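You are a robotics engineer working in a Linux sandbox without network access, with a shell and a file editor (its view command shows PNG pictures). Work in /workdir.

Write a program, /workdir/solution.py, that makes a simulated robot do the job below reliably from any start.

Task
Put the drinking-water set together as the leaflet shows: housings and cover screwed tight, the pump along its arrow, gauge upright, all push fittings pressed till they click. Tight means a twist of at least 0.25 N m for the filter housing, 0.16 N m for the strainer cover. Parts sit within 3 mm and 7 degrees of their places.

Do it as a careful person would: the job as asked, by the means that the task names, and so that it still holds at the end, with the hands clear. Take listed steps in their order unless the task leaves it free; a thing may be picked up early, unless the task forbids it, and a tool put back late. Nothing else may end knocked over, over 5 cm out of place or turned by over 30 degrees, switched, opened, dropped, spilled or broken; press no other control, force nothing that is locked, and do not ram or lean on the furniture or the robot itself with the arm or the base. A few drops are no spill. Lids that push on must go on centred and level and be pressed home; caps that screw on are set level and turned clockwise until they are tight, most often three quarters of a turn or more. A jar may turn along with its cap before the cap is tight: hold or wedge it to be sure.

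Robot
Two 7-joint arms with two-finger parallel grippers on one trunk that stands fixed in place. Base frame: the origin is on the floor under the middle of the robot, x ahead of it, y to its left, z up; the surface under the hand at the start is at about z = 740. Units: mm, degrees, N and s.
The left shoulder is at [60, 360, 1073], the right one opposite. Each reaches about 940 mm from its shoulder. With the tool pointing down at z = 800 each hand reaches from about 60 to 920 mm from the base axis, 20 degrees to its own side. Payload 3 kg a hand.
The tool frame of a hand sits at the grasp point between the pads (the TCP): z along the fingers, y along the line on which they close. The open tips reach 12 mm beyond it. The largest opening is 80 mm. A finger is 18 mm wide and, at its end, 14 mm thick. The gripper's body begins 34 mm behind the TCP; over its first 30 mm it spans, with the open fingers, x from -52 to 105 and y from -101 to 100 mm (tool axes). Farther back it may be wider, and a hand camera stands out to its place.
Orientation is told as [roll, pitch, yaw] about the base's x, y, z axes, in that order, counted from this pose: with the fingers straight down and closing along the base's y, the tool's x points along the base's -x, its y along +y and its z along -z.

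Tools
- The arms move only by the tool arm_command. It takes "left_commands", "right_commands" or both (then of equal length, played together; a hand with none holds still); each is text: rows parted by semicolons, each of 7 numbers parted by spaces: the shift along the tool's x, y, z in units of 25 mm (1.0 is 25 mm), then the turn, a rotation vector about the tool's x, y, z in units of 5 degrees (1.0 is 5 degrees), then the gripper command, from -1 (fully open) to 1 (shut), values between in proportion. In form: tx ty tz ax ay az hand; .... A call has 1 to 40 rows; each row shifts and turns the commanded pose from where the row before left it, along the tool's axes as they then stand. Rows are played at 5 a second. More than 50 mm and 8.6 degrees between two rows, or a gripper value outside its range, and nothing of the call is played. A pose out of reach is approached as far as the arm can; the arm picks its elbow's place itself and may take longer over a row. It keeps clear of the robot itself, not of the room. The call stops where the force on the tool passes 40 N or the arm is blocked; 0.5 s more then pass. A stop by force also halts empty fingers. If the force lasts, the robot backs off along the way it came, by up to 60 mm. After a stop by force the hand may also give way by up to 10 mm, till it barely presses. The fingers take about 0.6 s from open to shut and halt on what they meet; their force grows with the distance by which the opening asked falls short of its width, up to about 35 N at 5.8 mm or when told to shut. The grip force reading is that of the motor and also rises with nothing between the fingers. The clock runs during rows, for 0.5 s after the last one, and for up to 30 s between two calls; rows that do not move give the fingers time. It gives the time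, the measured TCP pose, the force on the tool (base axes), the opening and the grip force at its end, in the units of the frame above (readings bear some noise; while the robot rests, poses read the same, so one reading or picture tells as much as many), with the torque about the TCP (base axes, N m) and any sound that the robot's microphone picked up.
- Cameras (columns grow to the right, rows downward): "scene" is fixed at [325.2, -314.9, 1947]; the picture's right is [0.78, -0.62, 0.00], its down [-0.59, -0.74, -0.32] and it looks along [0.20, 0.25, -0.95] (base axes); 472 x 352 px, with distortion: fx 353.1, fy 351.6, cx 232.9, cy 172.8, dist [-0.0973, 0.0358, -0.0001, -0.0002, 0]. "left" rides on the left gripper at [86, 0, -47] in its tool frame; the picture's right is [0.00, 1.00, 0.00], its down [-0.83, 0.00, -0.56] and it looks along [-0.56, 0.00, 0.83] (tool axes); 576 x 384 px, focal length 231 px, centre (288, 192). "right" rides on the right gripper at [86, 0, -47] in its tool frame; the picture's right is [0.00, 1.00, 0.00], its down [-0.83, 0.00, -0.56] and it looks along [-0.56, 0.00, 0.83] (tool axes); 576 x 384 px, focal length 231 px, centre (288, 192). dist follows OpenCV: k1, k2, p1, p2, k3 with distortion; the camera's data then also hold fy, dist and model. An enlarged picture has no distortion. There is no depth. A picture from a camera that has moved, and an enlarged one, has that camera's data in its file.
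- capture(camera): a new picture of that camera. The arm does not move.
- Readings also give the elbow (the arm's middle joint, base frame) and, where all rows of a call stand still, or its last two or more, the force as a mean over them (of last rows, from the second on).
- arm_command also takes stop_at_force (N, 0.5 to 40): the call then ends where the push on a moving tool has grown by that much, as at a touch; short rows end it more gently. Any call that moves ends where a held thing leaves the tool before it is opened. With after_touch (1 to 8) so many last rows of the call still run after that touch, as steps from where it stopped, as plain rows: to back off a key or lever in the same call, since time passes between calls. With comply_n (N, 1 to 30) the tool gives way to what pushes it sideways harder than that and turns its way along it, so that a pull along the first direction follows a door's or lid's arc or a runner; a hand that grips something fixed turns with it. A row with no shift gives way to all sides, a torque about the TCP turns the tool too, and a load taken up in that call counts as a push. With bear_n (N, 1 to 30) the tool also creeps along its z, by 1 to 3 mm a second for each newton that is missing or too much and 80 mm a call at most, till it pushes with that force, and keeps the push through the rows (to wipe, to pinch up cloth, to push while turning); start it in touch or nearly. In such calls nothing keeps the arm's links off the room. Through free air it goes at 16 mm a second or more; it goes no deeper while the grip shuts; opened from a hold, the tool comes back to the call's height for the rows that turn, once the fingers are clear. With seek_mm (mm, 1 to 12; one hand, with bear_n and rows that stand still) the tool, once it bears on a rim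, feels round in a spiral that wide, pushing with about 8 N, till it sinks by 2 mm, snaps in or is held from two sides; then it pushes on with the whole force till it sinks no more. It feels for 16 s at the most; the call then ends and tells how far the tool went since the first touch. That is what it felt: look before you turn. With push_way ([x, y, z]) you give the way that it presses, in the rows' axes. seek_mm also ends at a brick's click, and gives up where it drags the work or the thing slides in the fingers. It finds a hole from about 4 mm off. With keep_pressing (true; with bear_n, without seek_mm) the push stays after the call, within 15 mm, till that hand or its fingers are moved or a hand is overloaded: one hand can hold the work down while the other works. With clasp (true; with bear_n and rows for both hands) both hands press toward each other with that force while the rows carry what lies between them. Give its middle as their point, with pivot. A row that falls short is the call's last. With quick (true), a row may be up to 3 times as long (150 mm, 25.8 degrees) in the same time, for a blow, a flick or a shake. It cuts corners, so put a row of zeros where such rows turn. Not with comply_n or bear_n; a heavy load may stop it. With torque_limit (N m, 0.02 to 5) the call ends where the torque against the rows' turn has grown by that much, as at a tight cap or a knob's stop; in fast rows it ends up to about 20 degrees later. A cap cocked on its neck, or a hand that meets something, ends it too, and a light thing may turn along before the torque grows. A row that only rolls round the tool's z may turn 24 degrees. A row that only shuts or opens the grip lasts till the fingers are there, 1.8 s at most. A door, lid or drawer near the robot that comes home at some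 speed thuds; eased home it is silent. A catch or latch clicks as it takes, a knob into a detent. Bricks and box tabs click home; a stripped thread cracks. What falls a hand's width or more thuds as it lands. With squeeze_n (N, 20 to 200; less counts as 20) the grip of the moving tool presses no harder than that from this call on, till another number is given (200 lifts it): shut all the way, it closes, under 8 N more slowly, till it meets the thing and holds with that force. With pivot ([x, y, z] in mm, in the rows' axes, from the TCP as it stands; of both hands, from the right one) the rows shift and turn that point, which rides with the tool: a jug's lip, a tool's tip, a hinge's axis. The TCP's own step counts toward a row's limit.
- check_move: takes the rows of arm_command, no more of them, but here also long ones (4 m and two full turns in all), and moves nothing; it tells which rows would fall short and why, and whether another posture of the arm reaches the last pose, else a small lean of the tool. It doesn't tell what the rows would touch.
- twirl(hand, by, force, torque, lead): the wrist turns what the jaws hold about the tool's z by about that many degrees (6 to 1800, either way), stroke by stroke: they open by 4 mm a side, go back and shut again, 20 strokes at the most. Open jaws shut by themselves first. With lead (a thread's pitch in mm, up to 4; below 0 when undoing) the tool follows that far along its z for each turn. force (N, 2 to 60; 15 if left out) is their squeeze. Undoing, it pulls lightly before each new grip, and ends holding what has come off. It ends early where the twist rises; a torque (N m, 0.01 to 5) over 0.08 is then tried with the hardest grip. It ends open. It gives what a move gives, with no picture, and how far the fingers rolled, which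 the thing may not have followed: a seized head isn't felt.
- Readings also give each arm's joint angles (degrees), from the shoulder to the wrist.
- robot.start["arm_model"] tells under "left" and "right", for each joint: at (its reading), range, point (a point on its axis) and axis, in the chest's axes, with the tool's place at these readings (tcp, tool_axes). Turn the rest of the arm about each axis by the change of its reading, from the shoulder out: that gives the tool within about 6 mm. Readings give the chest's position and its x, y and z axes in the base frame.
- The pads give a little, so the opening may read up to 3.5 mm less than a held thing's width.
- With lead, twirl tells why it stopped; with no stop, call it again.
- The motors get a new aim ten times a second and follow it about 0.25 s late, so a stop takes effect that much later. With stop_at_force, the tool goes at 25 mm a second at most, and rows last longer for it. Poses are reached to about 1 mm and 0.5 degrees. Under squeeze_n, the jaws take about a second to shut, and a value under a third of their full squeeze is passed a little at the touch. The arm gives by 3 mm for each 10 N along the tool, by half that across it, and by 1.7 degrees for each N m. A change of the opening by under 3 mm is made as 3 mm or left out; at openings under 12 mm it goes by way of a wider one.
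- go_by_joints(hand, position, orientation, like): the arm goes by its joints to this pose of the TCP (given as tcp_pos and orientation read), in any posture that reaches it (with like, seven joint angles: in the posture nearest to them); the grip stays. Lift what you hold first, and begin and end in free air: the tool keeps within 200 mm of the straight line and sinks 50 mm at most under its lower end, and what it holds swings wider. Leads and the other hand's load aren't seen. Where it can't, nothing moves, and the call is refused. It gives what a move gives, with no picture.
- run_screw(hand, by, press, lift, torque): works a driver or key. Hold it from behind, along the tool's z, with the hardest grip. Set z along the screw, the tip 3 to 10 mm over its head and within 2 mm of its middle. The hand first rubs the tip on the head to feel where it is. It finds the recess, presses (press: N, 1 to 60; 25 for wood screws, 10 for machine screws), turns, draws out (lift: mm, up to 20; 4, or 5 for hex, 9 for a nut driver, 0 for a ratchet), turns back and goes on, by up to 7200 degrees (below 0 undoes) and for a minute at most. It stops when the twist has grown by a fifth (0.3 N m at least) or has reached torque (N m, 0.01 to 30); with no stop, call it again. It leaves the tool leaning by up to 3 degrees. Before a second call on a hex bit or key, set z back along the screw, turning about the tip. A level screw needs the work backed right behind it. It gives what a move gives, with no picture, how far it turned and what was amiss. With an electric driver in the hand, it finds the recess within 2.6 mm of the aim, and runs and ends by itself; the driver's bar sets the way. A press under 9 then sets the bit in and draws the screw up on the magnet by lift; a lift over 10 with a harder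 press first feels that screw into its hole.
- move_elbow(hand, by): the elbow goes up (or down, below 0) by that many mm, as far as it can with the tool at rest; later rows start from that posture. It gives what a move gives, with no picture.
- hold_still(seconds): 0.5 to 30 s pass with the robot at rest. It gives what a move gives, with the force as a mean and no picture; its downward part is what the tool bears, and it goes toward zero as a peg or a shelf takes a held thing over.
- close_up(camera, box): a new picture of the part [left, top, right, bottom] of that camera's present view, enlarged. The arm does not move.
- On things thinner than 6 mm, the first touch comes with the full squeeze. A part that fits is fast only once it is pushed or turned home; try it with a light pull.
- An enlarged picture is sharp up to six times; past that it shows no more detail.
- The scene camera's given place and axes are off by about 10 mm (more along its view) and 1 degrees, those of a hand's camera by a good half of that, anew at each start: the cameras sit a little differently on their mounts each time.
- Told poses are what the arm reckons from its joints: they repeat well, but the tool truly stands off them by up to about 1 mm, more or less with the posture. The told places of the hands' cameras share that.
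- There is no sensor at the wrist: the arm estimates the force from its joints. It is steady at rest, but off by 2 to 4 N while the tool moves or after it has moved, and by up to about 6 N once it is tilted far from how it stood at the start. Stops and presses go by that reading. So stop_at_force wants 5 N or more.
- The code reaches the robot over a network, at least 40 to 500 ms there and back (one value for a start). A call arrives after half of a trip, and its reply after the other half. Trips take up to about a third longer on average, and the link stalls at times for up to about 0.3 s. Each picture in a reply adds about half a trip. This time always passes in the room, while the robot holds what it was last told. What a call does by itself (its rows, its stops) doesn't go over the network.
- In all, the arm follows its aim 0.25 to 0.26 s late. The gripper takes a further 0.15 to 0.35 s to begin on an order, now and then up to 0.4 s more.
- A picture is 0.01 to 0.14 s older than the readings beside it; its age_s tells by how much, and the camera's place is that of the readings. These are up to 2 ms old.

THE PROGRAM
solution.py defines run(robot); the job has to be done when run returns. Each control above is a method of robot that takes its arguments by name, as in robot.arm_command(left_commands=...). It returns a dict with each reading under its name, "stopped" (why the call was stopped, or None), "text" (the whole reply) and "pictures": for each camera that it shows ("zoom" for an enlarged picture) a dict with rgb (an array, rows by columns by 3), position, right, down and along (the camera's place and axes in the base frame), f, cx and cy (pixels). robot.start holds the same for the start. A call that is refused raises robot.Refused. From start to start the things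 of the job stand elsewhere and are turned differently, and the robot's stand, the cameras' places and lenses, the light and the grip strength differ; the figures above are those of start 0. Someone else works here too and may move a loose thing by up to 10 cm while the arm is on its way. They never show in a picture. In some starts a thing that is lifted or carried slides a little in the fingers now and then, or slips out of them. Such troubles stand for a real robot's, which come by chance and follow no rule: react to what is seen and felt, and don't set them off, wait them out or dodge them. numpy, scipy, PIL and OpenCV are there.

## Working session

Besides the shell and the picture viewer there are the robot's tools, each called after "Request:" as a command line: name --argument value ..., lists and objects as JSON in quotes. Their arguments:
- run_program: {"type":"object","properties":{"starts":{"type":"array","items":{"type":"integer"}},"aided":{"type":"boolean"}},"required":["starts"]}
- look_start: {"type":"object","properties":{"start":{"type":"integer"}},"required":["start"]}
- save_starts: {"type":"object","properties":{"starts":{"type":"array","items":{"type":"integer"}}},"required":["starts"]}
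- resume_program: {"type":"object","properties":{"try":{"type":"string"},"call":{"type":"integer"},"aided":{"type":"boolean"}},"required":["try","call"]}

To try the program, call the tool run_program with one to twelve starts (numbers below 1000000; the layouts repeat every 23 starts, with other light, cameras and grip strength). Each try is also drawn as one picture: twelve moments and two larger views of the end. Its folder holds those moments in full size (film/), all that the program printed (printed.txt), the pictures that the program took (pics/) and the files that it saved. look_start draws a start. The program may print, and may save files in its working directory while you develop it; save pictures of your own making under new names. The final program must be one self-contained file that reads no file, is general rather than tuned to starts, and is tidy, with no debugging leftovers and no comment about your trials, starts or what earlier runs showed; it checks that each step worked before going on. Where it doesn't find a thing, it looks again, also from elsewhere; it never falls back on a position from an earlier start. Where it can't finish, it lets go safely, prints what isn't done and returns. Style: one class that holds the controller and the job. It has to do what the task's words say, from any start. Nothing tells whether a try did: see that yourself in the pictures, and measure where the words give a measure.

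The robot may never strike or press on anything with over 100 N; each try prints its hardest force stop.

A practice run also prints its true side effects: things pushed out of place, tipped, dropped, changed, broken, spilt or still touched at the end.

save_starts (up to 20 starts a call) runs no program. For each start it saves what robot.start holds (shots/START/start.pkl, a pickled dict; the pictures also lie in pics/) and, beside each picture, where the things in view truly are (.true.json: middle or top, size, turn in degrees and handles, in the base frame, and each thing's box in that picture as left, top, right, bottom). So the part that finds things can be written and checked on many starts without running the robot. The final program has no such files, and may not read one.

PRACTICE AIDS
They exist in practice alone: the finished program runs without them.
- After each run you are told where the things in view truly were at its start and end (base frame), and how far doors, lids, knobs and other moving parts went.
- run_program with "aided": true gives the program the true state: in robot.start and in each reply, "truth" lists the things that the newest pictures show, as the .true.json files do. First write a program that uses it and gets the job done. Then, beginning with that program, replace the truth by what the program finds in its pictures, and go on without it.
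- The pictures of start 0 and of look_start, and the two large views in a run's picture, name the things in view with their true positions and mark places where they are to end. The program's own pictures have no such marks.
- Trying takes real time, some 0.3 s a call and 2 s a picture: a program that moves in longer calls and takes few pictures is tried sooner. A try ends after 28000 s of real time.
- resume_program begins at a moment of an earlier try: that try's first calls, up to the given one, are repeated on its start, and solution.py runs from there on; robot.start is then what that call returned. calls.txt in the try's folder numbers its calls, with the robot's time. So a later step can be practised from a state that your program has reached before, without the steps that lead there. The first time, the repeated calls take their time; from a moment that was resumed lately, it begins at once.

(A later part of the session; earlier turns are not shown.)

View /workdir/runs/041_start4/film.png

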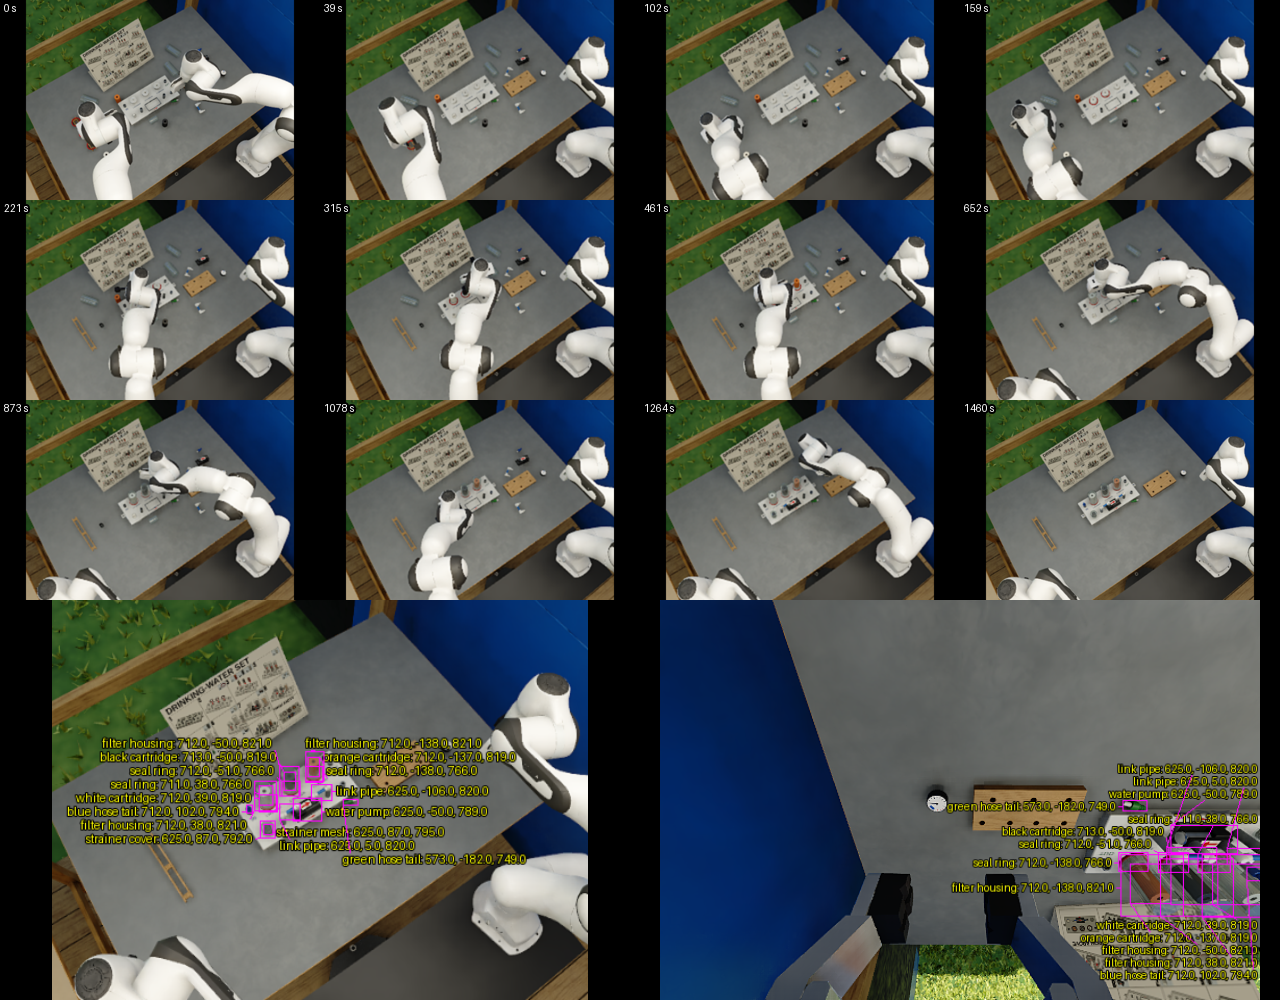

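```bash
cd /workdir; sed -n 44,93p runs/041_start3/trace.txt | cut -c1-220; echo; sed -n 156,260p runs/041_start10/trace.txt | cut -c1-220
```

```text
    strainer cover [484.    6.5 760.3] ax[76. 65.  0.] yaw42
> mount t=49 c=32 0 seal ring
  > bring t=49 c=32 seal ring left 15h>15h mode 11 cost 8.5 last True from [684.4 264.3 746.6] ax[  0.   0. 100.] yaw-10 to [712.2 -62.2 779. ] ax[  0.  -0. 100.] yaw15
      fit pic16  score 0.82 n200 [-0.2  0.1  0.7 -0.  -0.2  0.1]
      . arm_command {'squeeze_n': 200} c=41 t=89.2 tcp [684.7 264.5 762.7] F [ 0.  -0.5  0.2] w 34.4 heard None rolled None STOP None
    < take True [684.2 264.4 747.3] ax[ -0.   0. 100.] yaw-10 w 34.4
    fit pic17  score 0.59 n184 [ 0.8  0.4 -0.   0.1 -0.1  0.9]
    fit pic17  score 0.63 n185 [ 1.   0.5 -0.2  0.   0.2  1.6]
    fit pic17 plate score 0.55 n367 [-0.7 -1.1  0.3 -0.   0.   0. ]
    < lower True off [ 0.   0.5 -3.1] F [-0.6  0.  -0.9]
  < bring True
    > tuck t=106 c=53 
      fit pic18  score 0.67 n156 [ 0.3 -0.2 -0.8 -0.4  1.  -0. ]
    < tuck True
  < fasten True [-0.7 -1.   0.3]
< mount True
seal ring: in place
> mount t=106 c=54 1 seal ring
  > bring t=106 c=54 seal ring right 15h>15h mode 24 cost 8.7 last True from [504.5 277.1 746.4] ax[ -0.   0. 100.] yaw10 to [ 712.1 -150.2  779. ] ax[  0.  -0. 100.] yaw-105
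      fit pic19  score 0.84 n200 [-1.1 -0.5  0.4 -0.   0.1 -0. ]
      . arm_command {'squeeze_n': 200} c=68 t=125.4 tcp [503.2 276.9 762.5] F [-1.3  0.7  1.1] w 34.4 heard None rolled None STOP None
    < take True [503.4 276.6 746.9] ax[  0.   0. 100.] yaw10 w 34.4
    fit pic20  score 0.57 n179 [ 0.1 -0.2  0.2 -0.  -0.2 -0.1]
    fit pic20  score 0.58 n184 [ 0.1 -0.2  0.3  0.  -0.3 -0.1]
    fit pic20 plate score 0.70 n234 [-0.4  0.2  0.3 -0.   0.  -0. ]
    < lower True off [-0.1  0.5 -2.4] F [-0.1 -0.3  0.5]
  < bring True
    > tuck t=142 c=80 
      fit pic21  score 0.74 n115 [ 0.1 -0.4 -0.8  0.9 -0.3 -0. ]
    < tuck True
  < fasten True [-0.4  0.2  0.3]
< mount True
seal ring: in place
> mount t=142 c=81 2 seal ring
  > bring t=142 c=81 seal ring left 15h>15h mode 11 cost 21.3 last False from [594.7 270.7 746.6] ax[ -0.   0. 100.] yaw10 to [590.  90. 740.] ax[  0.  -0. 100.] yaw135
      fit pic22  score 0.83 n200 [-0.2 -0.2  0.7 -0.  -0.2  0. ]
      . arm_command {'squeeze_n': 200} c=94 t=160.0 tcp [594.2 270.4 763.7] F [ 1.5 -0.4 -1. ] w 36.1 heard None rolled None STOP None
    < take True [594.5 270.5 747.2] ax[ -0.   0. 100.] yaw10 w 36.1
    fit pic23  score 0.70 n188 [ 3.4  0.9 -0.6 -0.1  0.2  0. ]
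    fit pic23  score 0.73 n188 [ 4.1  0.9 -1.3 -0.3  0.9  0.2]
      . arm_command {'stop_at_force': 7} c=103 t=172.0 tcp [592.6  86.7 754.7] F [ 0.9  0.8 -0.5] w 36.1 heard None rolled None STOP the force on the tool changed by as much as was 
    < lower True off [ 1.2 -0.6 -0.3] F [ 0.9  0.8 -0.5]
  < bring False
  > bring t=175 c=106 seal ring right 0>0 mode 21 cost 8.0 last True from [590.  90. 740.] ax[  0.  -0. 100.] yaw135 to [ 712.  -238.2  779. ] ax[  0.  -0. 100.] yaw45
      fit pic24  score 0.83 n208 [-0.5 -2.3 -0.8 -0.1 -0.   0. ]
    < take False [589.5  87.7 739.2] ax[ -0.   0. 100.] yaw135 w 69.5
  < bring False
stopped: the seal ring can't be brought to its place
not done: seal ring, white cartridge, black cartridge, orange cartridge, filter housing, filter housing, filter housing, strainer mesh, strainer cover, pump, link pipe, link pipe, blue hose tail, green hose tail, gauge
cpu 47 calls 116

    < screw True
  < fasten True [-0.6 -0.3  8.9]
< mount True
filter housing: in place
> mount t=440 c=243 7 filter housing
  > bring t=440 c=243 filter housing right 48h>42l mode 29 cost 4.9 last True from [ 869.  -384.3  768.4] ax[-100.   -3.    0.] yaw-170 to [ 712.1 -149.8  778. ] ax[  0.  -0. 100.] yaw120
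      fit pic37  score 0.48 n594 [-0.3 -2.5  0.1 -0.   0.6 -0. ]
      fit pic37  score 0.52 n597 [ 2.2 -2.4  0.3 -0.   0.2  0.1]
    < take False [ 766.3 -390.2  768.9] ax[100.   3.  -0.] yaw-177 w 78.5
  < bring False
  > bring t=454 c=248 filter housing right 48h>42l mode 35 cost 6.7 last True from [ 763.2 -638.7  768.6] ax[-79.  61.   0.] yaw161 to [ 712.1 -149.8  778. ] ax[  0.  -0. 100.] yaw120
      fit pic38  score 0.49 n590 [-0.7 -0.5  0.2  0.4  0.5  0.4]
      fit pic38  score 0.56 n597 [ 1.2 -2.   0.3  0.   0.   0.4]
    < take False [ 681.3 -576.6  769. ] ax[ 79. -61.  -0.] yaw143 w 65.5
  < bring False
  > bring t=472 c=253 filter housing right 0>0 mode 33 cost 7.2 last False from [ 681.3 -576.6  769. ] ax[ 79. -61.  -0.] yaw143 to [ 460.  -132.5  767.5] ax[  0. 100.   0.] yaw90
      fit pic39  score 0.50 n597 [-0.1  0.7 -0.2  0.1  0.2 -0.1]
      fit pic39  score 0.45 n597 [-1.9  2.1 -0.1  0.   0.  -0.2]
      . arm_command {'squeeze_n': 200} c=264 t=494.4 tcp [ 722.8 -607.6  769. ] F [-0.8  1.2 -0.5] w 54.2 heard None rolled None STOP None
    < take True [ 681.3 -575.8  769. ] ax[ 79. -61.  -0.] yaw141 w 54.5
    fit pic40  score 0.50 n431 [ 0.  -0.1 -0.2  0.   0.2  0.5]
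    fit pic40  score 0.50 n434 [ 0.  -0.1 -0.1  0.   0.3  0.4]
      . arm_command {'stop_at_force': 7} c=273 t=508.9 tcp [460.8 -80.  769.1] F [-0.7 -0.9  0.5] w 54.5 heard None rolled None STOP the force on the tool changed by as much as was 
    < lower True off [0.9 0.2 1.6] F [-0.7 -0.9  0.5]
  < bring False
  > bring t=513 c=276 filter housing right 48h>42l mode 29 cost 1.9 last True from [ 460.  -132.5  767.5] ax[  0. 100.   0.] yaw90 to [ 712.1 -149.8  778. ] ax[  0.  -0. 100.] yaw120
      fit pic41  score 0.16 n595 [ 2.   0.4  0.2 -0.   0.  -3.1]
      fit pic41  score 0.15 n597 [ 1.6  2.2 -0.   0.   0.  -0.3]
      > seek t=522 c=281 filter housing
looking for the filter housing
        > look_round t=522 c=281 [ 460.  -132.5  740. ]
        match filter housing 0.17 0.54 False [464.1 235.  767.6] ax[-62.  78.  -0.] yaw-52
        > look_round t=530 c=287 [464.1 235.  767.6]
        match filter housing 0.39 0.23 False [226.3 246.8 768.1] ax[85. 53. -0.] yaw-147
        . go_by_joints {} c=292 t=546.0 tcp [ 515.2 -167.3 1057.6] F [-1.   1.1 -0.4] w 78.5 heard thud rolled None STOP None
        match filter housing None
        match filter housing None
      < seek True [ 460.  -132.5  767.5] ax[  0. 100.   0.] yaw90
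    < take False [ 460.  -132.5  767.5] ax[  0. 100.   0.] yaw90 w 79.8
  < bring False
  > bring t=594 c=321 filter housing right 0>0 mode 33 cost 8.1 last False from [ 766.3 -390.2  768.9] ax[100.   3.  -0.] yaw-177 to [ 460.  -132.5  767.5] ax[  0. 100.   0.] yaw90
      fit pic60  score 0.53 n597 [-0.3  0.5  0.2 -0.   0.1  0.1]
      fit pic60  score 0.45 n597 [-0.2  0.7 -1.  -0.   0.  -0. ]
      . arm_command {'squeeze_n': 200} c=334 t=618.4 tcp [ 818.8 -387.3  769.1] F [0.3 1.8 1.6] w 54.5 heard None rolled None STOP None
    < take True [ 765.9 -389.7  769.2] ax[100.   3.  -1.] yaw-177 w 54.5
    fit pic61  score 0.48 n434 [ 0.2 -0.1  0.2  0.   0.4  0.5]
    fit pic61  score 0.47 n433 [ 0.4  0.1 -0.2  0.   0.3  0.6]
      . arm_command {'stop_at_force': 7} c=342 t=632.4 tcp [460.2 -79.3 768.4] F [-0.7 -2.1  2. ] w 54.5 heard None rolled None STOP the force on the tool changed by as much as was 
    < lower True off [0.3 0.1 0.5] F [-0.7 -2.1  2. ]
  < bring False
  > bring t=636 c=345 filter housing right 48h>42l mode 29 cost 1.9 last True from [ 460.  -132.5  767.5] ax[  0. 100.   0.] yaw90 to [ 712.1 -149.8  778. ] ax[  0.  -0. 100.] yaw120
      fit pic62  score 0.16 n597 [ 0.9  1.4  0.   0.1 -0.  -4.3]
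      fit pic62  score 0.16 n597 [ 2.3 -0.4  0.   0.   0.  -2.6]
      > seek t=642 c=350 filter housing
looking for the filter housing
        > look_round t=642 c=350 [ 460.  -132.5  740. ]
        match filter housing 0.12 0.38 False [ 660.  -259.2  845. ] ax[   0.   -0. -100.] yaw13
        > look_round t=651 c=356 [ 660.  -259.2  845. ]
        match filter housing 0.34 0.22 False [952.3 265.4 767.5] ax[-97. -24.  -0.] yaw14
        . go_by_joints {} c=363 t=670.1 tcp [ 529.2 -529.9 1086.1] F [-1.4  0.  -0.9] w 78.5 heard thud rolled None STOP None
        match filter housing 0.47 0.29 True [366.1 129.6 767.7] ax[ 98. -19.   0.] yaw-12
        > look_round t=685 c=374 [366.1 129.6 767.7]
        match filter housing 0.64 0.36 True [368.5 144.2 768.5] ax[ 99. -17.   0.] yaw-11
      < seek False [368.5 144.2 768.5] ax[ 99. -17.   0.] yaw-11
    < take False [368.5 144.2 768.5] ax[ 99. -17.   0.] yaw-11 w 78.5
  < bring False
  > bring t=695 c=378 filter housing right 48h>42l mode 29 cost 2.0 last True from [368.5 144.2 768.5] ax[ 99. -17.   0.] yaw-11 to [ 712.1 -149.8  778. ] ax[  0.  -0. 100.] yaw120
      fit pic76  score 0.53 n594 [-0.5  0.3  0.3  0.  -0.  -0.5]
      fit pic76  score 0.44 n597 [-2.6  0.7  0.3  0.   0.1 -0.5]
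      . arm_command {'squeeze_n': 200} c=390 t=714.2 tcp [452.9 130.5 769.1] F [ 0.   0.2 -0.8] w 55.0 heard None rolled None STOP None
    < take True [368.1 145.  768.9] ax[ 98. -17.   0.] yaw-2 w 55.0
    fit pic77  score 0.58 n502 [ 0.2  0.4  0.2  0.1  0.4 -0.1]
    fit pic77  score 0.57 n506 [ 0.1  0.4  0.4  0.1  0.6 -0.2]
    fit pic77 plate score 0.60 n315 [ 0.2 -0.1 -0.3 -0.   0.   0.1]
      . arm_command {'stop_at_force': 7} c=402 t=735.9 tcp [ 712.3 -150.8  865.2] F [-2.8 -0.9  2.2] w 54.8 heard None rolled None STOP the force on the tool changed by as much as was 
    < lower True off [-0.8 -0.9  1.2] F [-2.8 -0.9  2.2]
  < bring True
    > screw t=740 c=405 
      fit pic78 plate score 0.73 n546 [-0.6  0.3 -0.4 -0.  -0.   0. ]
      . twirl {'by': 200.0, 'force': 30, 'torque': 0.5, 'lead': 3.0} c=413 t=761.6 tcp [ 712.8 -150.4  864. ] F [ 0.6 -0.5  0.7] w 71.0 heard None rolled 200.0 STOP None
      . twirl {'by': 200.0, 'force': 30, 'torque': 0.5, 'lead': 3.0} c=416 t=774.3 tcp [ 712.2 -149.9  862.3] F [ 0.3 -0.6  1.1] w 70.8 heard None rolled 200.0 STOP None
      . twirl {'by': 200.0, 'force': 30, 'torque': 0.5, 'lead': 3.0} c=422 t=789.8 tcp [ 712.3 -150.4  861. ] F [-0.5 -0.4  2. ] w 69.8 heard None rolled 200.0 STOP None
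      . twirl {'by': 200.0, 'force': 30, 'torque': 0.5, 'lead': 3.0} c=428 t=805.2 tcp [ 712.2 -150.5  859.7] F [-0.1  0.1  0.3] w 70.5 heard None rolled 200.0 STOP None
      . twirl {'by': 200.0, 'force': 30, 'torque': 0.5, 'lead': 3.0} c=433 t=819.9 tcp [ 712.5 -150.5  856.9] F [-0.4 -1.4  1.4] w 71.0 heard None rolled 200.0 STOP None
      . twirl {'by': 200.0, 'force': 30, 'torque': 0.5, 'lead': 3.0} c=439 t=842.0 tcp [ 711.6 -149.6  856.6] F [-0.5 -1.1 -0.1] w 70.5 heard None rolled 85.0 STOP the twist at the wrist rose to the torque asked 
    < screw True
  < fasten True [ 0.2 -0.1  8.7]
< mount True
filter housing: in place
> mount t=844 c=440 8 filter housing
  > seek t=844 c=440 filter housing
looking for the filter housing
    > look_round t=844 c=440 [ 460.  -132.5  740. ]
    match filter housing 0.89 0.41 True [ 426.7 -346.6  768.2] ax[97. 26. -0.] yaw-172
    > look_round t=851 c=445 [ 426.7 -346.6  768.2]
    match filter housing 0.85 0.37 True [ 426.3 -344.5  767.9] ax[97. 24.  0.] yaw13
  < seek False [ 426.3 -344.5  767.9] ax[97. 24.  0.] yaw13
  > bring t=858 c=449 filter housing right 35h>55l mode 31 cost 3.3 last True from [ 426.3 -344.5  767.9] ax[97. 24.  0.] yaw13 to [ 711.9 -237.8  778. ] ax[  0.  -0. 100.] yaw90
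      fit pic83  score 0.55 n586 [-0.2 -0.8  0.7  0.  -0.2  0.1]
      fit pic83  score 0.46 n581 [-2.4 -1.4  0.4  0.  -0.1  0.1]
      . arm_command {'squeeze_n': 200} c=456 t=870.1 tcp [ 507.7 -325.2  768.7] F [-2.7 -0.7 -0.6] w 55.8 heard None rolled None STOP None
    < take True [ 426.1 -345.4  768.4] ax[97. 24.  1.] yaw14 w 55.8
    fit pic84  score 0.58 n497 [ 0.1  0.1  0.   0.2 -0.1 -0.2]
    fit pic84  score 0.53 n505 [ 0.3 -0.1  1.2 -0.1 -0.2  0.1]
    fit pic84 plate score 0.54 n284 [-0.7  1.3 -0.4 -0.  -0.  -0. ]
```

```bash
cd /workdir; sed -n 412,436p runs/041_start10/trace.txt | cut -c1-220; ls runs/041_start10/pics | sed -n 70,130p | grep png | tr '\n' ' '; cat dev/mont.py; ls runs/041_start10 | head -20; ls runs/041_start10/film
```

```text
  < bring True
    fit pic109  score 0.70 n270 [ 0.5 -0.5 -2.4  0.1 -0.4  0.6]
    > press t=1596 c=834 
      fit pic110 plate score 0.61 n462 [-0.9 -0.2  0.4 -0.  -0.  -0. ]
      . arm_command {'stop_at_force': 6} c=842 t=1613.9 tcp [ 624.6 -205.3  848.7] F [-0.2  0.9  2.7] w 0.0 heard None rolled None STOP the force on the tool changed by as much as was 
      . arm_command {'bear_n': 16, 'push_way': [-0.0, -0.0, 1.0]} c=843 t=1616.2 tcp [ 624.6 -205.1  848.4] F [-2.7 -0.5 16.5] w 0.0 heard None rolled None STOP None
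      . arm_command {'bear_n': 24, 'push_way': [0.0017453283658983095, 0.005235955856592641, 0.9999847691815926]} c=844 t=1618.5 tcp [ 625.3 -205.2  847.2] F [-4.9 -1.3 22.8] w 0.0 heard snap rolled None STOP None
    < press True
  < fasten True [-0.3 -0.6  1.1]
< mount True
link pipe: in place
> mount t=1620 c=845 14 blue hose tail
  > bring t=1620 c=845 blue hose tail right 0>0 mode 47 cost 10.7 last False from [ 543.6 -181.3  748.5] ax[16. 99.  0.] yaw78 to [420.  143.5 749. ] ax[  -0. -100.    0.] yaw-90
      fit pic111  score 0.07 n284 [-0.2  2.6  0.   0.  -0.  -0.5]
      > seek t=1628 c=850 blue hose tail
looking for the blue hose tail
        > look_round t=1628 c=850 [ 543.6 -181.3  740. ]
        match blue hose tail 0.55 0.58 True [343.8  39.7 748.8] ax[ 84. -54.   0.] yaw-35
        > look_round t=1637 c=856 [343.8  39.7 748.8]
        match blue hose tail 0.64 0.57 True [344.   39.3 749.2] ax[ 85. -53.   0.] yaw-34
      < seek False [344.   39.3 749.2] ax[ 85. -53.   0.] yaw-34
    < take False [344.   39.3 749.2] ax[ 85. -53.   0.] yaw-34 w 80.0
  < bring False
  > bring t=1643 c=860 blue hose tail left 50h>40l mode 2 cost 2.6 last True from [344.   39.3 749.2] ax[ 85. -53.   0.] yaw-34 to [712.4   2.2 773. ] ax[  0.  -0. 100.] yaw-105
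      fit pic116  score 0.80 n315 [-0.1  0.3  0.2 -0.  -0.   0.4]
169_zoom.png 181_zoom.png 188_zoom.png 192_zoom.png 201_zoom.png 209_zoom.png 214_zoom.png 227_zoom.png 242_zoom.png 285_zoom.png 291_zoom.png 294_zoom.png 308_zoom.png 321_zoom.png 325_right.png 327_right.png 329_right.png 332_right.png 334_right.png 336_right.png 338_right.png 340_right.png 342_right.png 344_right.png 346_right.png 351_left.png 353_left.png 355_left.png 357_left.png 359_left.png 361_left.png import sys,cv2,numpy as np
def mont(ims,cols,out='/tmp/m.png',scale=1.0):
    ims=[cv2.imread(i) if isinstance(i,str) else i for i in ims]
    h,w=ims[0].shape[:2]
    ims=[cv2.resize(i,(int(w*scale),int(h*scale)),interpolation=cv2.INTER_AREA if scale<1 else cv2.INTER_CUBIC) for i in ims]
    while len(ims)%cols: ims.append(ims[0]*0)
    cv2.imwrite(out,np.vstack([np.hstack(ims[i:i+cols]) for i in range(0,len(ims),cols)]))
if __name__=='__main__':
    mont(sys.argv[4:],int(sys.argv[2]),sys.argv[1],float(sys.argv[3]))
calls.txt
f016_1.jpg
f017_2.jpg
f017_3.jpg
f017_4.jpg
f018_5.jpg
f019_6.jpg
f020_7.jpg
f020_8.jpg
f020_9.jpg
f021_10.jpg
f022_11.jpg
f023_12.jpg
f023_13.jpg
f023_14.jpg
f024_15.jpg
f025_16.jpg
f026_17.jpg
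f026_18.jpg
f026_19.jpg
00_0s.png
01_55s.png
02_114s.png
03_186s.png
04_285s.png
05_402s.png
06_635s.png
07_842s.png
08_1049s.png
09_1297s.png
10_1515s.png
11_1822s.png
```

View /workdir/runs/041_start10/film.png

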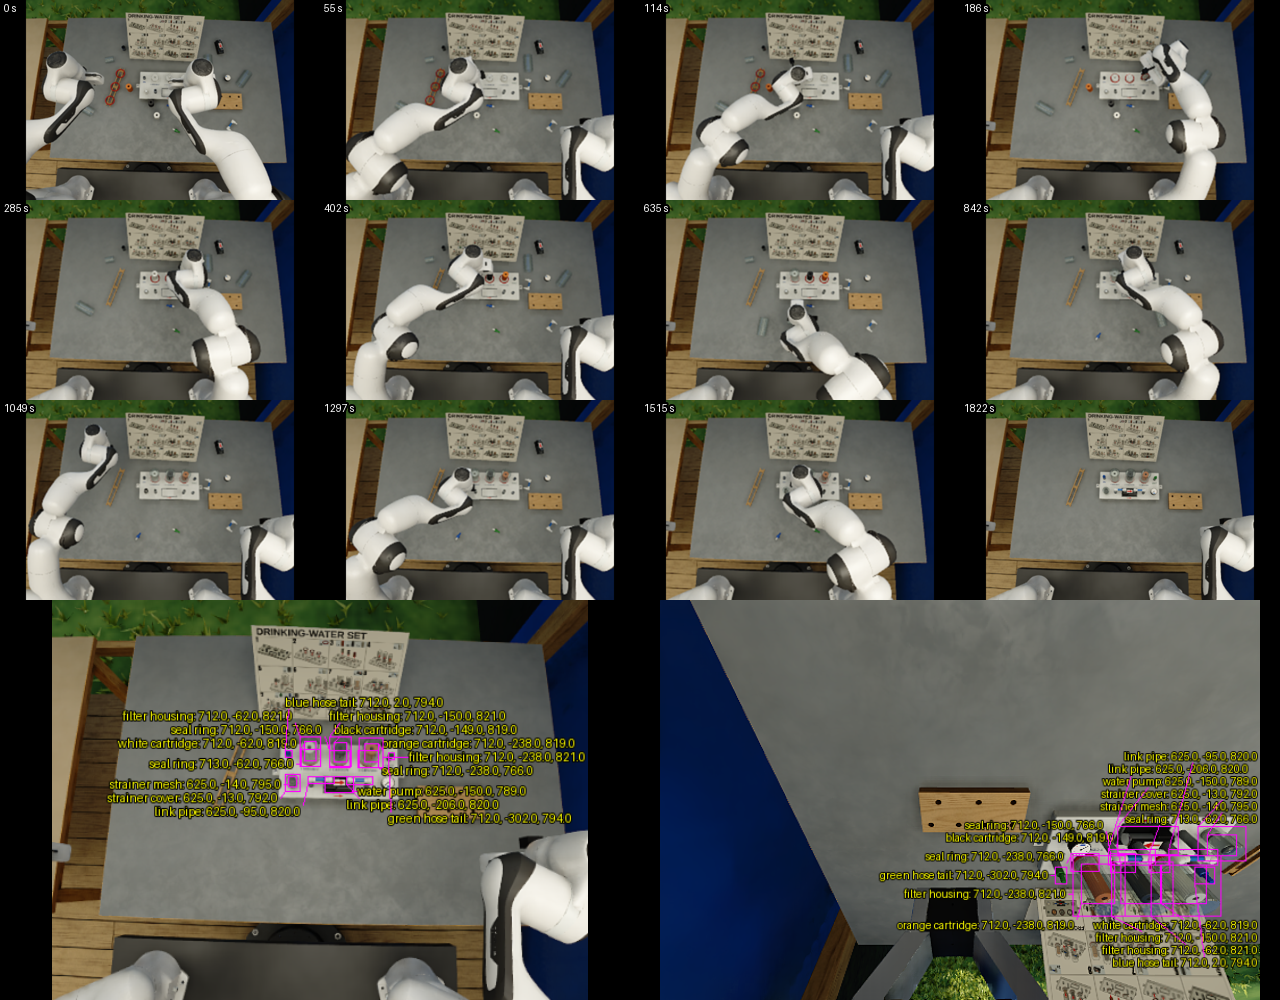

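```bash
cd /workdir/runs/041_start10/pics; python3 /workdir/dev/mont.py /tmp/m.png 3 0.85 308_zoom.png 321_zoom.png 325_right.png 327_right.png 329_right.png 332_right.png 334_right.png 336_right.png 338_right.png 340_right.png 351_left.png 353_left.png; grep -n "" ../calls.txt | sed -n 305,345p | cut -c1-150
```

```text
305:305 565.4 s capture
306:306 570.1 s go_by_joints
307:307 571.5 s arm_command
308:308 574.6 s go_by_joints
309:309 574.8 s capture
310:310 578.9 s go_by_joints
311:311 579.1 s capture
312:312 582.4 s go_by_joints
313:313 582.5 s capture
314:314 585.0 s go_by_joints
315:315 585.3 s capture
316:316 587.9 s go_by_joints
317:317 588.1 s capture
318:318 592.2 s go_by_joints
319:319 592.4 s capture
320:320 594.2 s go_by_joints
321:321 594.4 s capture
322:322 602.2 s go_by_joints
323:323 603.3 s arm_command
324:324 606.9 s go_by_joints
325:325 607.0 s close_up
326:326 608.4 s arm_command
327:327 609.3 s arm_command
328:328 610.2 s arm_command
329:329 611.1 s arm_command
330:330 613.5 s arm_command
331:331 614.4 s arm_command
332:332 615.3 s arm_command
333:333 616.2 s arm_command
334:334 618.4 s arm_command
335:335 619.7 s arm_command
336:336 621.3 s arm_command
337:337 624.2 s go_by_joints
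338:338 626.7 s arm_command
339:339 626.9 s close_up
340:340 628.1 s arm_command
341:341 629.0 s arm_command
342:342 632.4 s arm_command
343:343 633.7 s arm_command
344:344 635.0 s arm_command
345:345 635.9 s arm_command
```

View /tmp/m.png

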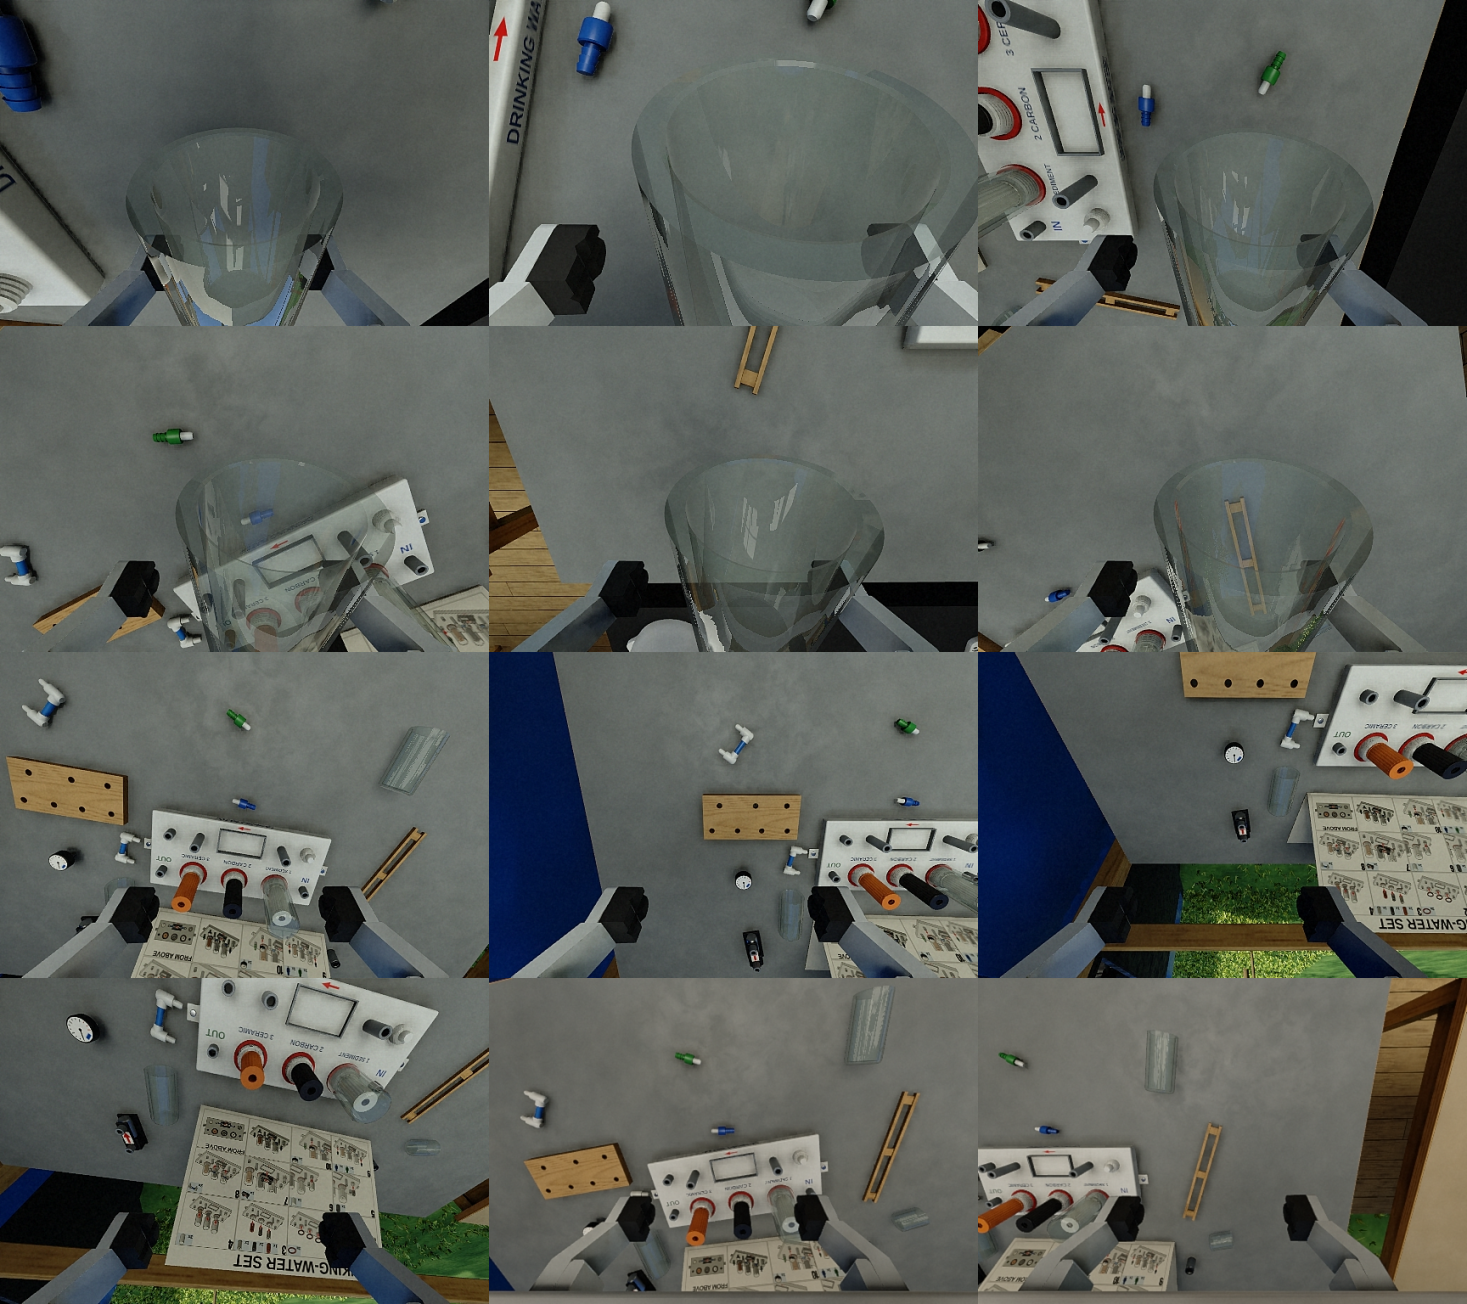

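```bash
cd /workdir; grep -h -E "> bring.*(housing|cover)" runs/03*/printed.txt runs/04*/trace.txt | awk '{print $5,$6,$8,$9,$10,$14}' | sort | uniq -c; grep -l thud runs/*/printed.txt runs/*/trace.txt; sed -n 160,200p runs/041_start4/trace.txt | cut -c1-200
```

```text
      3 filter housing 0>0 mode 0 True
      1 filter housing 0>0 mode 1 True
      3 filter housing 0>0 mode 28 True
      2 filter housing 0>0 mode 29 True
      7 filter housing 0>0 mode 33 False
      2 filter housing 0>0 mode 36 False
      1 filter housing 0>0 mode 37 False
      1 filter housing 0>0 mode 41 False
      1 filter housing 0>0 mode 44 False
      1 filter housing 0>0 mode 8 False
      1 filter housing 0>0 mode 9 False
      1 filter housing 10r>0 mode 43 False
      1 filter housing 15r>0 mode 8 False
      1 filter housing 20h>20h mode 27 True
      1 filter housing 20h>20h mode 3 True
      2 filter housing 20h>20h mode 31 True
      1 filter housing 20l>20l mode 2 True
      2 filter housing 20l>20l mode 30 True
      1 filter housing 23hr>13h mode 24 False
      2 filter housing 25h>25h mode 21 False
      1 filter housing 25h>25h mode 45 False
      1 filter housing 29hr>25h mode 45 False
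      1 filter housing 29lr>65h mode 37 True
      1 filter housing 35h>55l mode 30 True
      2 filter housing 35h>55l mode 31 True
      3 filter housing 35h>55l mode 34 True
      1 filter housing 35h>55l mode 6 True
      1 filter housing 35l>55h mode 31 True
      1 filter housing 35l>55h mode 35 True
      3 filter housing 35l>55h mode 7 True
      1 filter housing 42h>42h mode 11 True
      2 filter housing 42h>42h mode 33 True
      1 filter housing 42h>42h mode 39 True
      2 filter housing 42h>42h mode 5 True
      1 filter housing 42l>42l mode 4 True
      1 filter housing 42l>48h mode 25 False
      8 filter housing 48h>42l mode 28 True
      9 filter housing 48h>42l mode 29 True
     11 filter housing 48h>42l mode 32 True
      1 filter housing 48h>42l mode 35 True
      7 filter housing 48h>42l mode 4 True
      1 filter housing 48h>48h mode 53 True
      1 filter housing 55h>55h mode 35 True
     22 strainer cover 0>0 mode 0 False
      1 strainer cover 0>0 mode 0 True
      1 strainer cover 0>0 mode 8 False
      1 strainer cover 0>0 mode 9 False
      1 strainer cover 15h>15h mode 21 False
      1 strainer cover 25l>65h mode 36 True
      1 strainer cover 29lr>65h mode 13 True
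      1 strainer cover 30h>0 mode 42 False
      1 strainer cover 35h>55l mode 6 True
      1 strainer cover 48h>42l mode 4 False
      8 strainer cover 48h>42l mode 4 True
      1 strainer cover 50hr>42l mode 10 True
runs/035_start2/printed.txt
runs/039_start1/printed.txt
runs/039_start9/printed.txt
runs/041_start10/trace.txt
  > bring t=463 c=237 filter housing right 0>0 mode 33 cost 8.4 last False from [ 713.9 -292.7  766.6] ax[100.   5.   1.] yaw3 to [ 470.  -202.5  767.5] ax[  0. 100.   0.] yaw90
      fit pic37  score 0.33 n588 [ 1.3  2.6  0.5 -0.   0.2  0.5]
      fit pic37  score 0.35 n590 [ 1.9  2.  -1.3  0.  -0.1  1.1]
    < take False [ 820.6 -284.2  766.1] ax[-100.   -7.   -1.] yaw4 w 80.0
  < bring False
  > bring t=477 c=241 filter housing right 48h>42l mode 29 cost 5.4 last True from [ 820.6 -284.2  766.1] ax[-100.   -7.   -1.] yaw4 to [712.7 -49.6 778.7] ax[  0.  -0. 100.] yaw120
      fit pic38  score 0.28 n595 [-3.1  1.1 -1.5  0.  -0.4 -0.4]
      fit pic38  score 0.35 n597 [-2.   1.5  0.1 -0.   0.1 -0.7]
    < take False [ 713.8 -289.7  765.4] ax[100.   6.   1.] yaw4 w 80.0
  < bring False
  > bring t=488 c=245 filter housing right 0>0 mode 33 cost 8.3 last False from [ 713.8 -289.7  765.4] ax[100.   6.   1.] yaw4 to [ 470.  -202.5  767.5] ax[  0. 100.   0.] yaw90
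      fit pic39  score 0.33 n586 [ 2.  -1.2  0.6  0.  -0.2  1.1]
      fit pic39  score 0.35 n589 [ 2.4 -1.6 -0.5  0.  -0.1  0.8]
    < take False [ 820.9 -284.3  765.6] ax[-100.   -7.   -1.] yaw4 w 80.0
  < bring False
  > bring t=502 c=249 filter housing right 48h>42l mode 29 cost 5.4 last True from [ 820.9 -284.3  765.6] ax[-100.   -7.   -1.] yaw4 to [712.7 -49.6 778.7] ax[  0.  -0. 100.] yaw120
      fit pic40  score 0.30 n595 [-3.3  1.1 -1.2  0.  -0.4 -0.3]
      fit pic40  score 0.33 n597 [-2.2  1.4  0.5 -0.   0.1 -0.9]
    < take False [ 714.  -289.7  765.3] ax[100.   6.   1.] yaw2 w 80.0
  < bring False
  > bring t=512 c=253 filter housing right 0>0 mode 33 cost 8.3 last False from [ 714.  -289.7  765.3] ax[100.   6.   1.] yaw2 to [ 470.  -202.5  767.5] ax[  0. 100.   0.] yaw90
      fit pic41  score 0.33 n584 [ 1.5 -0.7  0.9  0.  -0.1  1.1]
      fit pic41  score 0.35 n587 [ 1.7 -1.2 -0.5 -0.   0.   1. ]
    < take False [ 820.4 -284.   765.5] ax[-100.   -8.   -1.] yaw3 w 80.0
  < bring False
  > bring t=525 c=257 filter housing right 48h>42l mode 29 cost 5.4 last True from [ 820.4 -284.   765.5] ax[-100.   -8.   -1.] yaw3 to [712.7 -49.6 778.7] ax[  0.  -0. 100.] yaw120
      fit pic42  score 0.27 n592 [-2.9  0.8 -1.2  0.  -0.5 -0.6]
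      fit pic42  score 0.34 n597 [-1.8  1.4  0.4 -0.   0.1 -0.8]
    < take False [ 713.8 -289.9  765.3] ax[100.   6.   1.] yaw2 w 80.0
  < bring False
  > bring t=534 c=261 filter housing right 0>0 mode 33 cost 8.3 last False from [ 713.8 -289.9  765.3] ax[100.   6.   1.] yaw2 to [ 470.  -202.5  767.5] ax[  0. 100.   0.] yaw90
      fit pic43  score 0.35 n587 [ 1.7 -0.7  1.2 -0.   0.1  0.6]
      fit pic43  score 0.37 n578 [-3.6 -1.1  1.4  0.   0.   0.4]
    < take False [ 815.  -284.1  767.3] ax[-100.   -7.   -0.] yaw3 w 80.0
  < bring False
  > bring t=547 c=265 filter housing right 35h>55l mode 31 cost 5.1 last True from [ 815.  -284.1  767.3] ax[-100.   -7.   -0.] yaw3 to [712.7 -49.6 778.7] ax[  0.  -0. 100.] yaw120
      fit pic44  score 0.40 n597 [-0.2  0.2  2.1 -0.   0.2 -0.5]
      fit pic44  score 0.32 n597 [ 3.4  0.4 -0.8  0.  -0.3 -1.3]
      . arm_command {'squeeze_n': 200} c=273 t=565.1 tcp [ 730.8 -289.6  769.5] F [-1.9 -1.  -1.3] w 54.6 heard None rolled None STOP None
    < take True [ 814.9 -284.3  769.1] ax[-100.   -6.   -0.] yaw-12 w 54.6
    fit pic45  score 0.45 n500 [-0.2  0.  -0.3  0.2  0.7 -0.3]
```

```bash
cd /workdir; grep -H thud runs/035_start2/printed.txt runs/039_start1/printed.txt runs/039_start9/printed.txt | cut -c1-200; for f in runs/035_start2 runs/039_start1 runs/039_start9; do echo $f; grep -B22 -A8 thud $f/printed.txt | grep -v fit | cut -c1-200; done; cd runs/041_start4; ls f037* f038* f044*; python3 /workdir/dev/mont.py /tmp/m.png 3 0.85 pics/$(ls pics | grep png | sed -n 40p) f037_*.jpg pics/$(ls pics | grep png | sed -n 41p) f038_*.jpg pics/$(ls pics | grep png | sed -n 47p) f044_*.jpg
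```

```text
runs/035_start2/printed.txt:    . arm_command {} c=596 tcp [ 842.3 -372.9  936.8] F [-0.5 -2.1 -2.3] w 0.0 heard thud rolled None STOP the held thing left the tool; the commanded pose
runs/039_start1/printed.txt:          . go_by_joints {} c=311 t=578.0 tcp [ 871.6 -407.4 1021.4] F [-0.7 -0.3  0.7] w 78.3 heard thud rolled None STOP None
runs/039_start9/printed.txt:    . arm_command {} c=281 t=426.8 tcp [447.6 420.1 928.4] F [ 1.6 -0.2  0. ] w 29.1 heard thud rolled None STOP the held thing left the tool; the commanded pose
runs/035_start2
    < take True [ 451.  -171.8  739.4] ax[  1.  -1. 100.] yaw-62 w 73.8
      . arm_command {'stop_at_force': 7} c=566 tcp [623.8 -49.1 814.3] F [-1.7 -3.5 -0.5] w 73.8 heard None rolled None STOP the force on the tool changed by as much as was 
    < lower True off [-1.4  0.2  1.2] F [-1.7 -3.5 -0.5]
    < is_seated True [ 0.3 -0.8 -0.5]
  < bring True
  > press t=1088 c=570 
    . arm_command {'bear_n': 16, 'push_way': [0.0034906514152237326, -0.0069812177657347626, 0.9999695385116513]} c=579 tcp [624.5 -50.7 811.1] F [-4.9  0.9 15. ] w 0.0 heard None rolled None STOP Non
    . arm_command {'bear_n': 24, 'push_way': [0.003490651415223732, -0.0034906301489807767, 0.9999878153526975]} c=580 tcp [624.4 -50.3 810.2] F [-10.1   7.2  24.5] w 0.0 heard snap rolled None STOP N
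  < press True
< mount True
pump: in place
> mount t=1103 c=581 12 link pipe
  > bring t=1103 c=581 link pipe right 42h>48l mode 30 cost 5.1 last True from [ 870.5 -385.3  748.3] ax[-92.  39.   0.] yaw144 to [624.9   5.8 805.6] ax[  0.   0. 100.] yaw-0
      . arm_command {'squeeze_n': 200} c=594 tcp [ 842.6 -373.7  758.2] F [-0.3 -1.9 -1.1] w 69.7 heard None rolled None STOP None
    < take True [ 868.5 -384.3  749.1] ax[-92.  39.   0.] yaw171 w 69.7
    . arm_command {} c=596 tcp [ 842.3 -372.9  936.8] F [-0.5 -2.1 -2.3] w 0.0 heard thud rolled None STOP the held thing left the tool; the commanded pose
the hand met something
  < lower True off [-0.8 -0.  -1.9] F [ 0.5 -2.3  1.9]
  > bring t=1139 c=603 link pipe right 34h>56l mode 32 cost 5.9 last True from [ 728.  -403.6  748.6] ax[68. 73. -0.] yaw-167 to [624.9   5.8 805.6] ax[  0.   0. 100.] yaw-0
      . arm_command {'squeeze_n': 200} c=615 tcp [ 747.1 -381.4  757.9] F [-0.7 -1.6 -0.8] w 69.7 heard None rolled None STOP None
    < take True [ 728.2 -402.2  748.7] ax[68. 73.  0.] yaw59 w 69.7
    REFUSED go_by_joints it found no way there; nothing moved
runs/039_start1
< mount True
filter housing: in place
> mount t=486 c=263 7 filter housing
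  > bring t=486 c=263 filter housing left 0>0 mode 9 cost 8.1 last False from [713.7 148.5 767.6] ax[95. 31. -0.] yaw-164 to [ 344.5 -226.2  767.5] ax[87. 50.  0.] yaw30
      . arm_command {'squeeze_n': 200} c=273 t=508.3 tcp [762.7 162.7 768. ] F [1.3 2.2 1.8] w 54.3 heard None rolled None STOP None
    < take True [713.5 146.2 768.4] ax[95. 31. -0.] yaw-162 w 54.3
      . arm_command {'stop_at_force': 7} c=282 t=524.5 tcp [ 389.6 -200.5  765.3] F [0.7 1.5 1.8] w 55.1 heard None rolled None STOP the force on the tool changed by as much as was 
    < lower True off [ 0.1 -0.6  0.2] F [0.7 1.5 1.8]
  < bring False
  > bring t=528 c=285 filter housing right 48h>42l mode 32 cost 2.6 last True from [ 344.5 -226.2  767.5] ax[87. 50.  0.] yaw30 to [ 712.3 -101.2  779.4] ax[  0.   0. 100.] yaw120
      > seek t=540 c=290 filter housing
looking for the filter housing
        > look_round t=540 c=290 [ 344.5 -226.2  740. ]
        match filter housing None
        match filter housing 0.44 0.08 False [1007.1 -407.1  767.5] ax[78. 62. -0.] yaw-142
        > look_round t=573 c=310 [1007.1 -407.1  767.5]
          . go_by_joints {} c=311 t=578.0 tcp [ 871.6 -407.4 1021.4] F [-0.7 -0.3  0.7] w 78.3 heard thud rolled None STOP None
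        match filter housing 0.38 0.17 False [1062.7 -378.9  767.5] ax[17. 98.  0.] yaw81
        match filter housing 0.45 0.26 True [431.5 518.  767.5] ax[-100.    3.    0.] yaw-165
        > look_round t=610 c=330 [431.5 518.  767.5]
        match filter housing 0.74 0.33 True [431.7 518.1 767.6] ax[-100.    1.    0.] yaw-178
      < seek False [431.7 518.1 767.6] ax[-100.    1.    0.] yaw-178
    < take False [431.7 518.1 767.6] ax[-100.    1.    0.] yaw-178 w 80.2
  < bring False
  > bring t=618 c=334 filter housing left 48h>42l mode 4 cost 4.4 last True from [431.7 518.1 767.6] ax[-100.    1.    0.] yaw-178 to [ 712.3 -101.2  779.4] ax[  0.   0. 100.] yaw15
runs/039_start9
    match seal ring None
  < seek True [712.6 -49.8 763.9] ax[  0.   0. 100.] yaw30
< mount False
> mount t=380 c=242 3 white cartridge
  > bring t=380 c=242 white cartridge left 15h>15h mode 3 cost 0.7 last True from [823.1 115.3 740.8] ax[ -0.  -0. 100.] yaw21 to [712.   38.2 785.2] ax[  0.  -0. 100.] yaw60
      . arm_command {'squeeze_n': 20} c=254 t=393.6 tcp [822.7 114.  793.6] F [ 1.6 -0.3  0. ] w 33.9 heard None rolled None STOP None
    < take True [822.8 114.4 739.7] ax[  1.   0. 100.] yaw21 w 33.9
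    < lower True off [-0.1 -0.6 -1.3] F [ 0.  -0.6  6.8]
    < is_seated True [ 0.4 -0.7 -0.3]
  < bring True
< mount True
white cartridge: in place
> mount t=409 c=267 4 black cartridge
  > bring t=409 c=267 black cartridge left 15h>15h mode 3 cost 0.5 last True from [448.3 420.9 740. ] ax[  0.  -0. 100.] yaw-12 to [711.9 -49.8 785.2] ax[  0.  -0. 100.] yaw30
      . arm_command {'squeeze_n': 20} c=279 t=423.5 tcp [448.2 419.6 793.7] F [ 1.3 -0.6  1. ] w 33.9 heard None rolled None STOP None
    < take True [448.5 419.9 739.1] ax[ -0.   0. 100.] yaw-12 w 33.9
    . arm_command {} c=281 t=426.8 tcp [447.6 420.1 928.4] F [ 1.6 -0.2  0. ] w 29.1 heard thud rolled None STOP the held thing left the tool; the commanded pose
the arm was stopped: stopped in row 5 (left hand): the held thing left the tool; the commanded pose is now the measured one
  > seek t=428 c=282 black cartridge
looking for the black cartridge
    > look_round t=428 c=282 [447.8 419.9 740. ]
    match black cartridge 0.90 0.59 True [395.9 360.6 756.8] ax[-65. -76.  -0.] yaw49
  < seek False [395.9 360.6 756.8] ax[-65. -76.  -0.] yaw49
  > bring t=434 c=287 black cartridge right 45h>45l mode 28 cost 3.5 last True from [395.9 360.6 756.8] ax[-65. -76.  -0.] yaw49 to [711.9 -49.8 785.2] ax[  0.  -0. 100.] yaw105
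f037_37.jpg
f037_38.jpg
f038_39.jpg
f038_40.jpg
f044_51.jpg
f044_52.jpg
```

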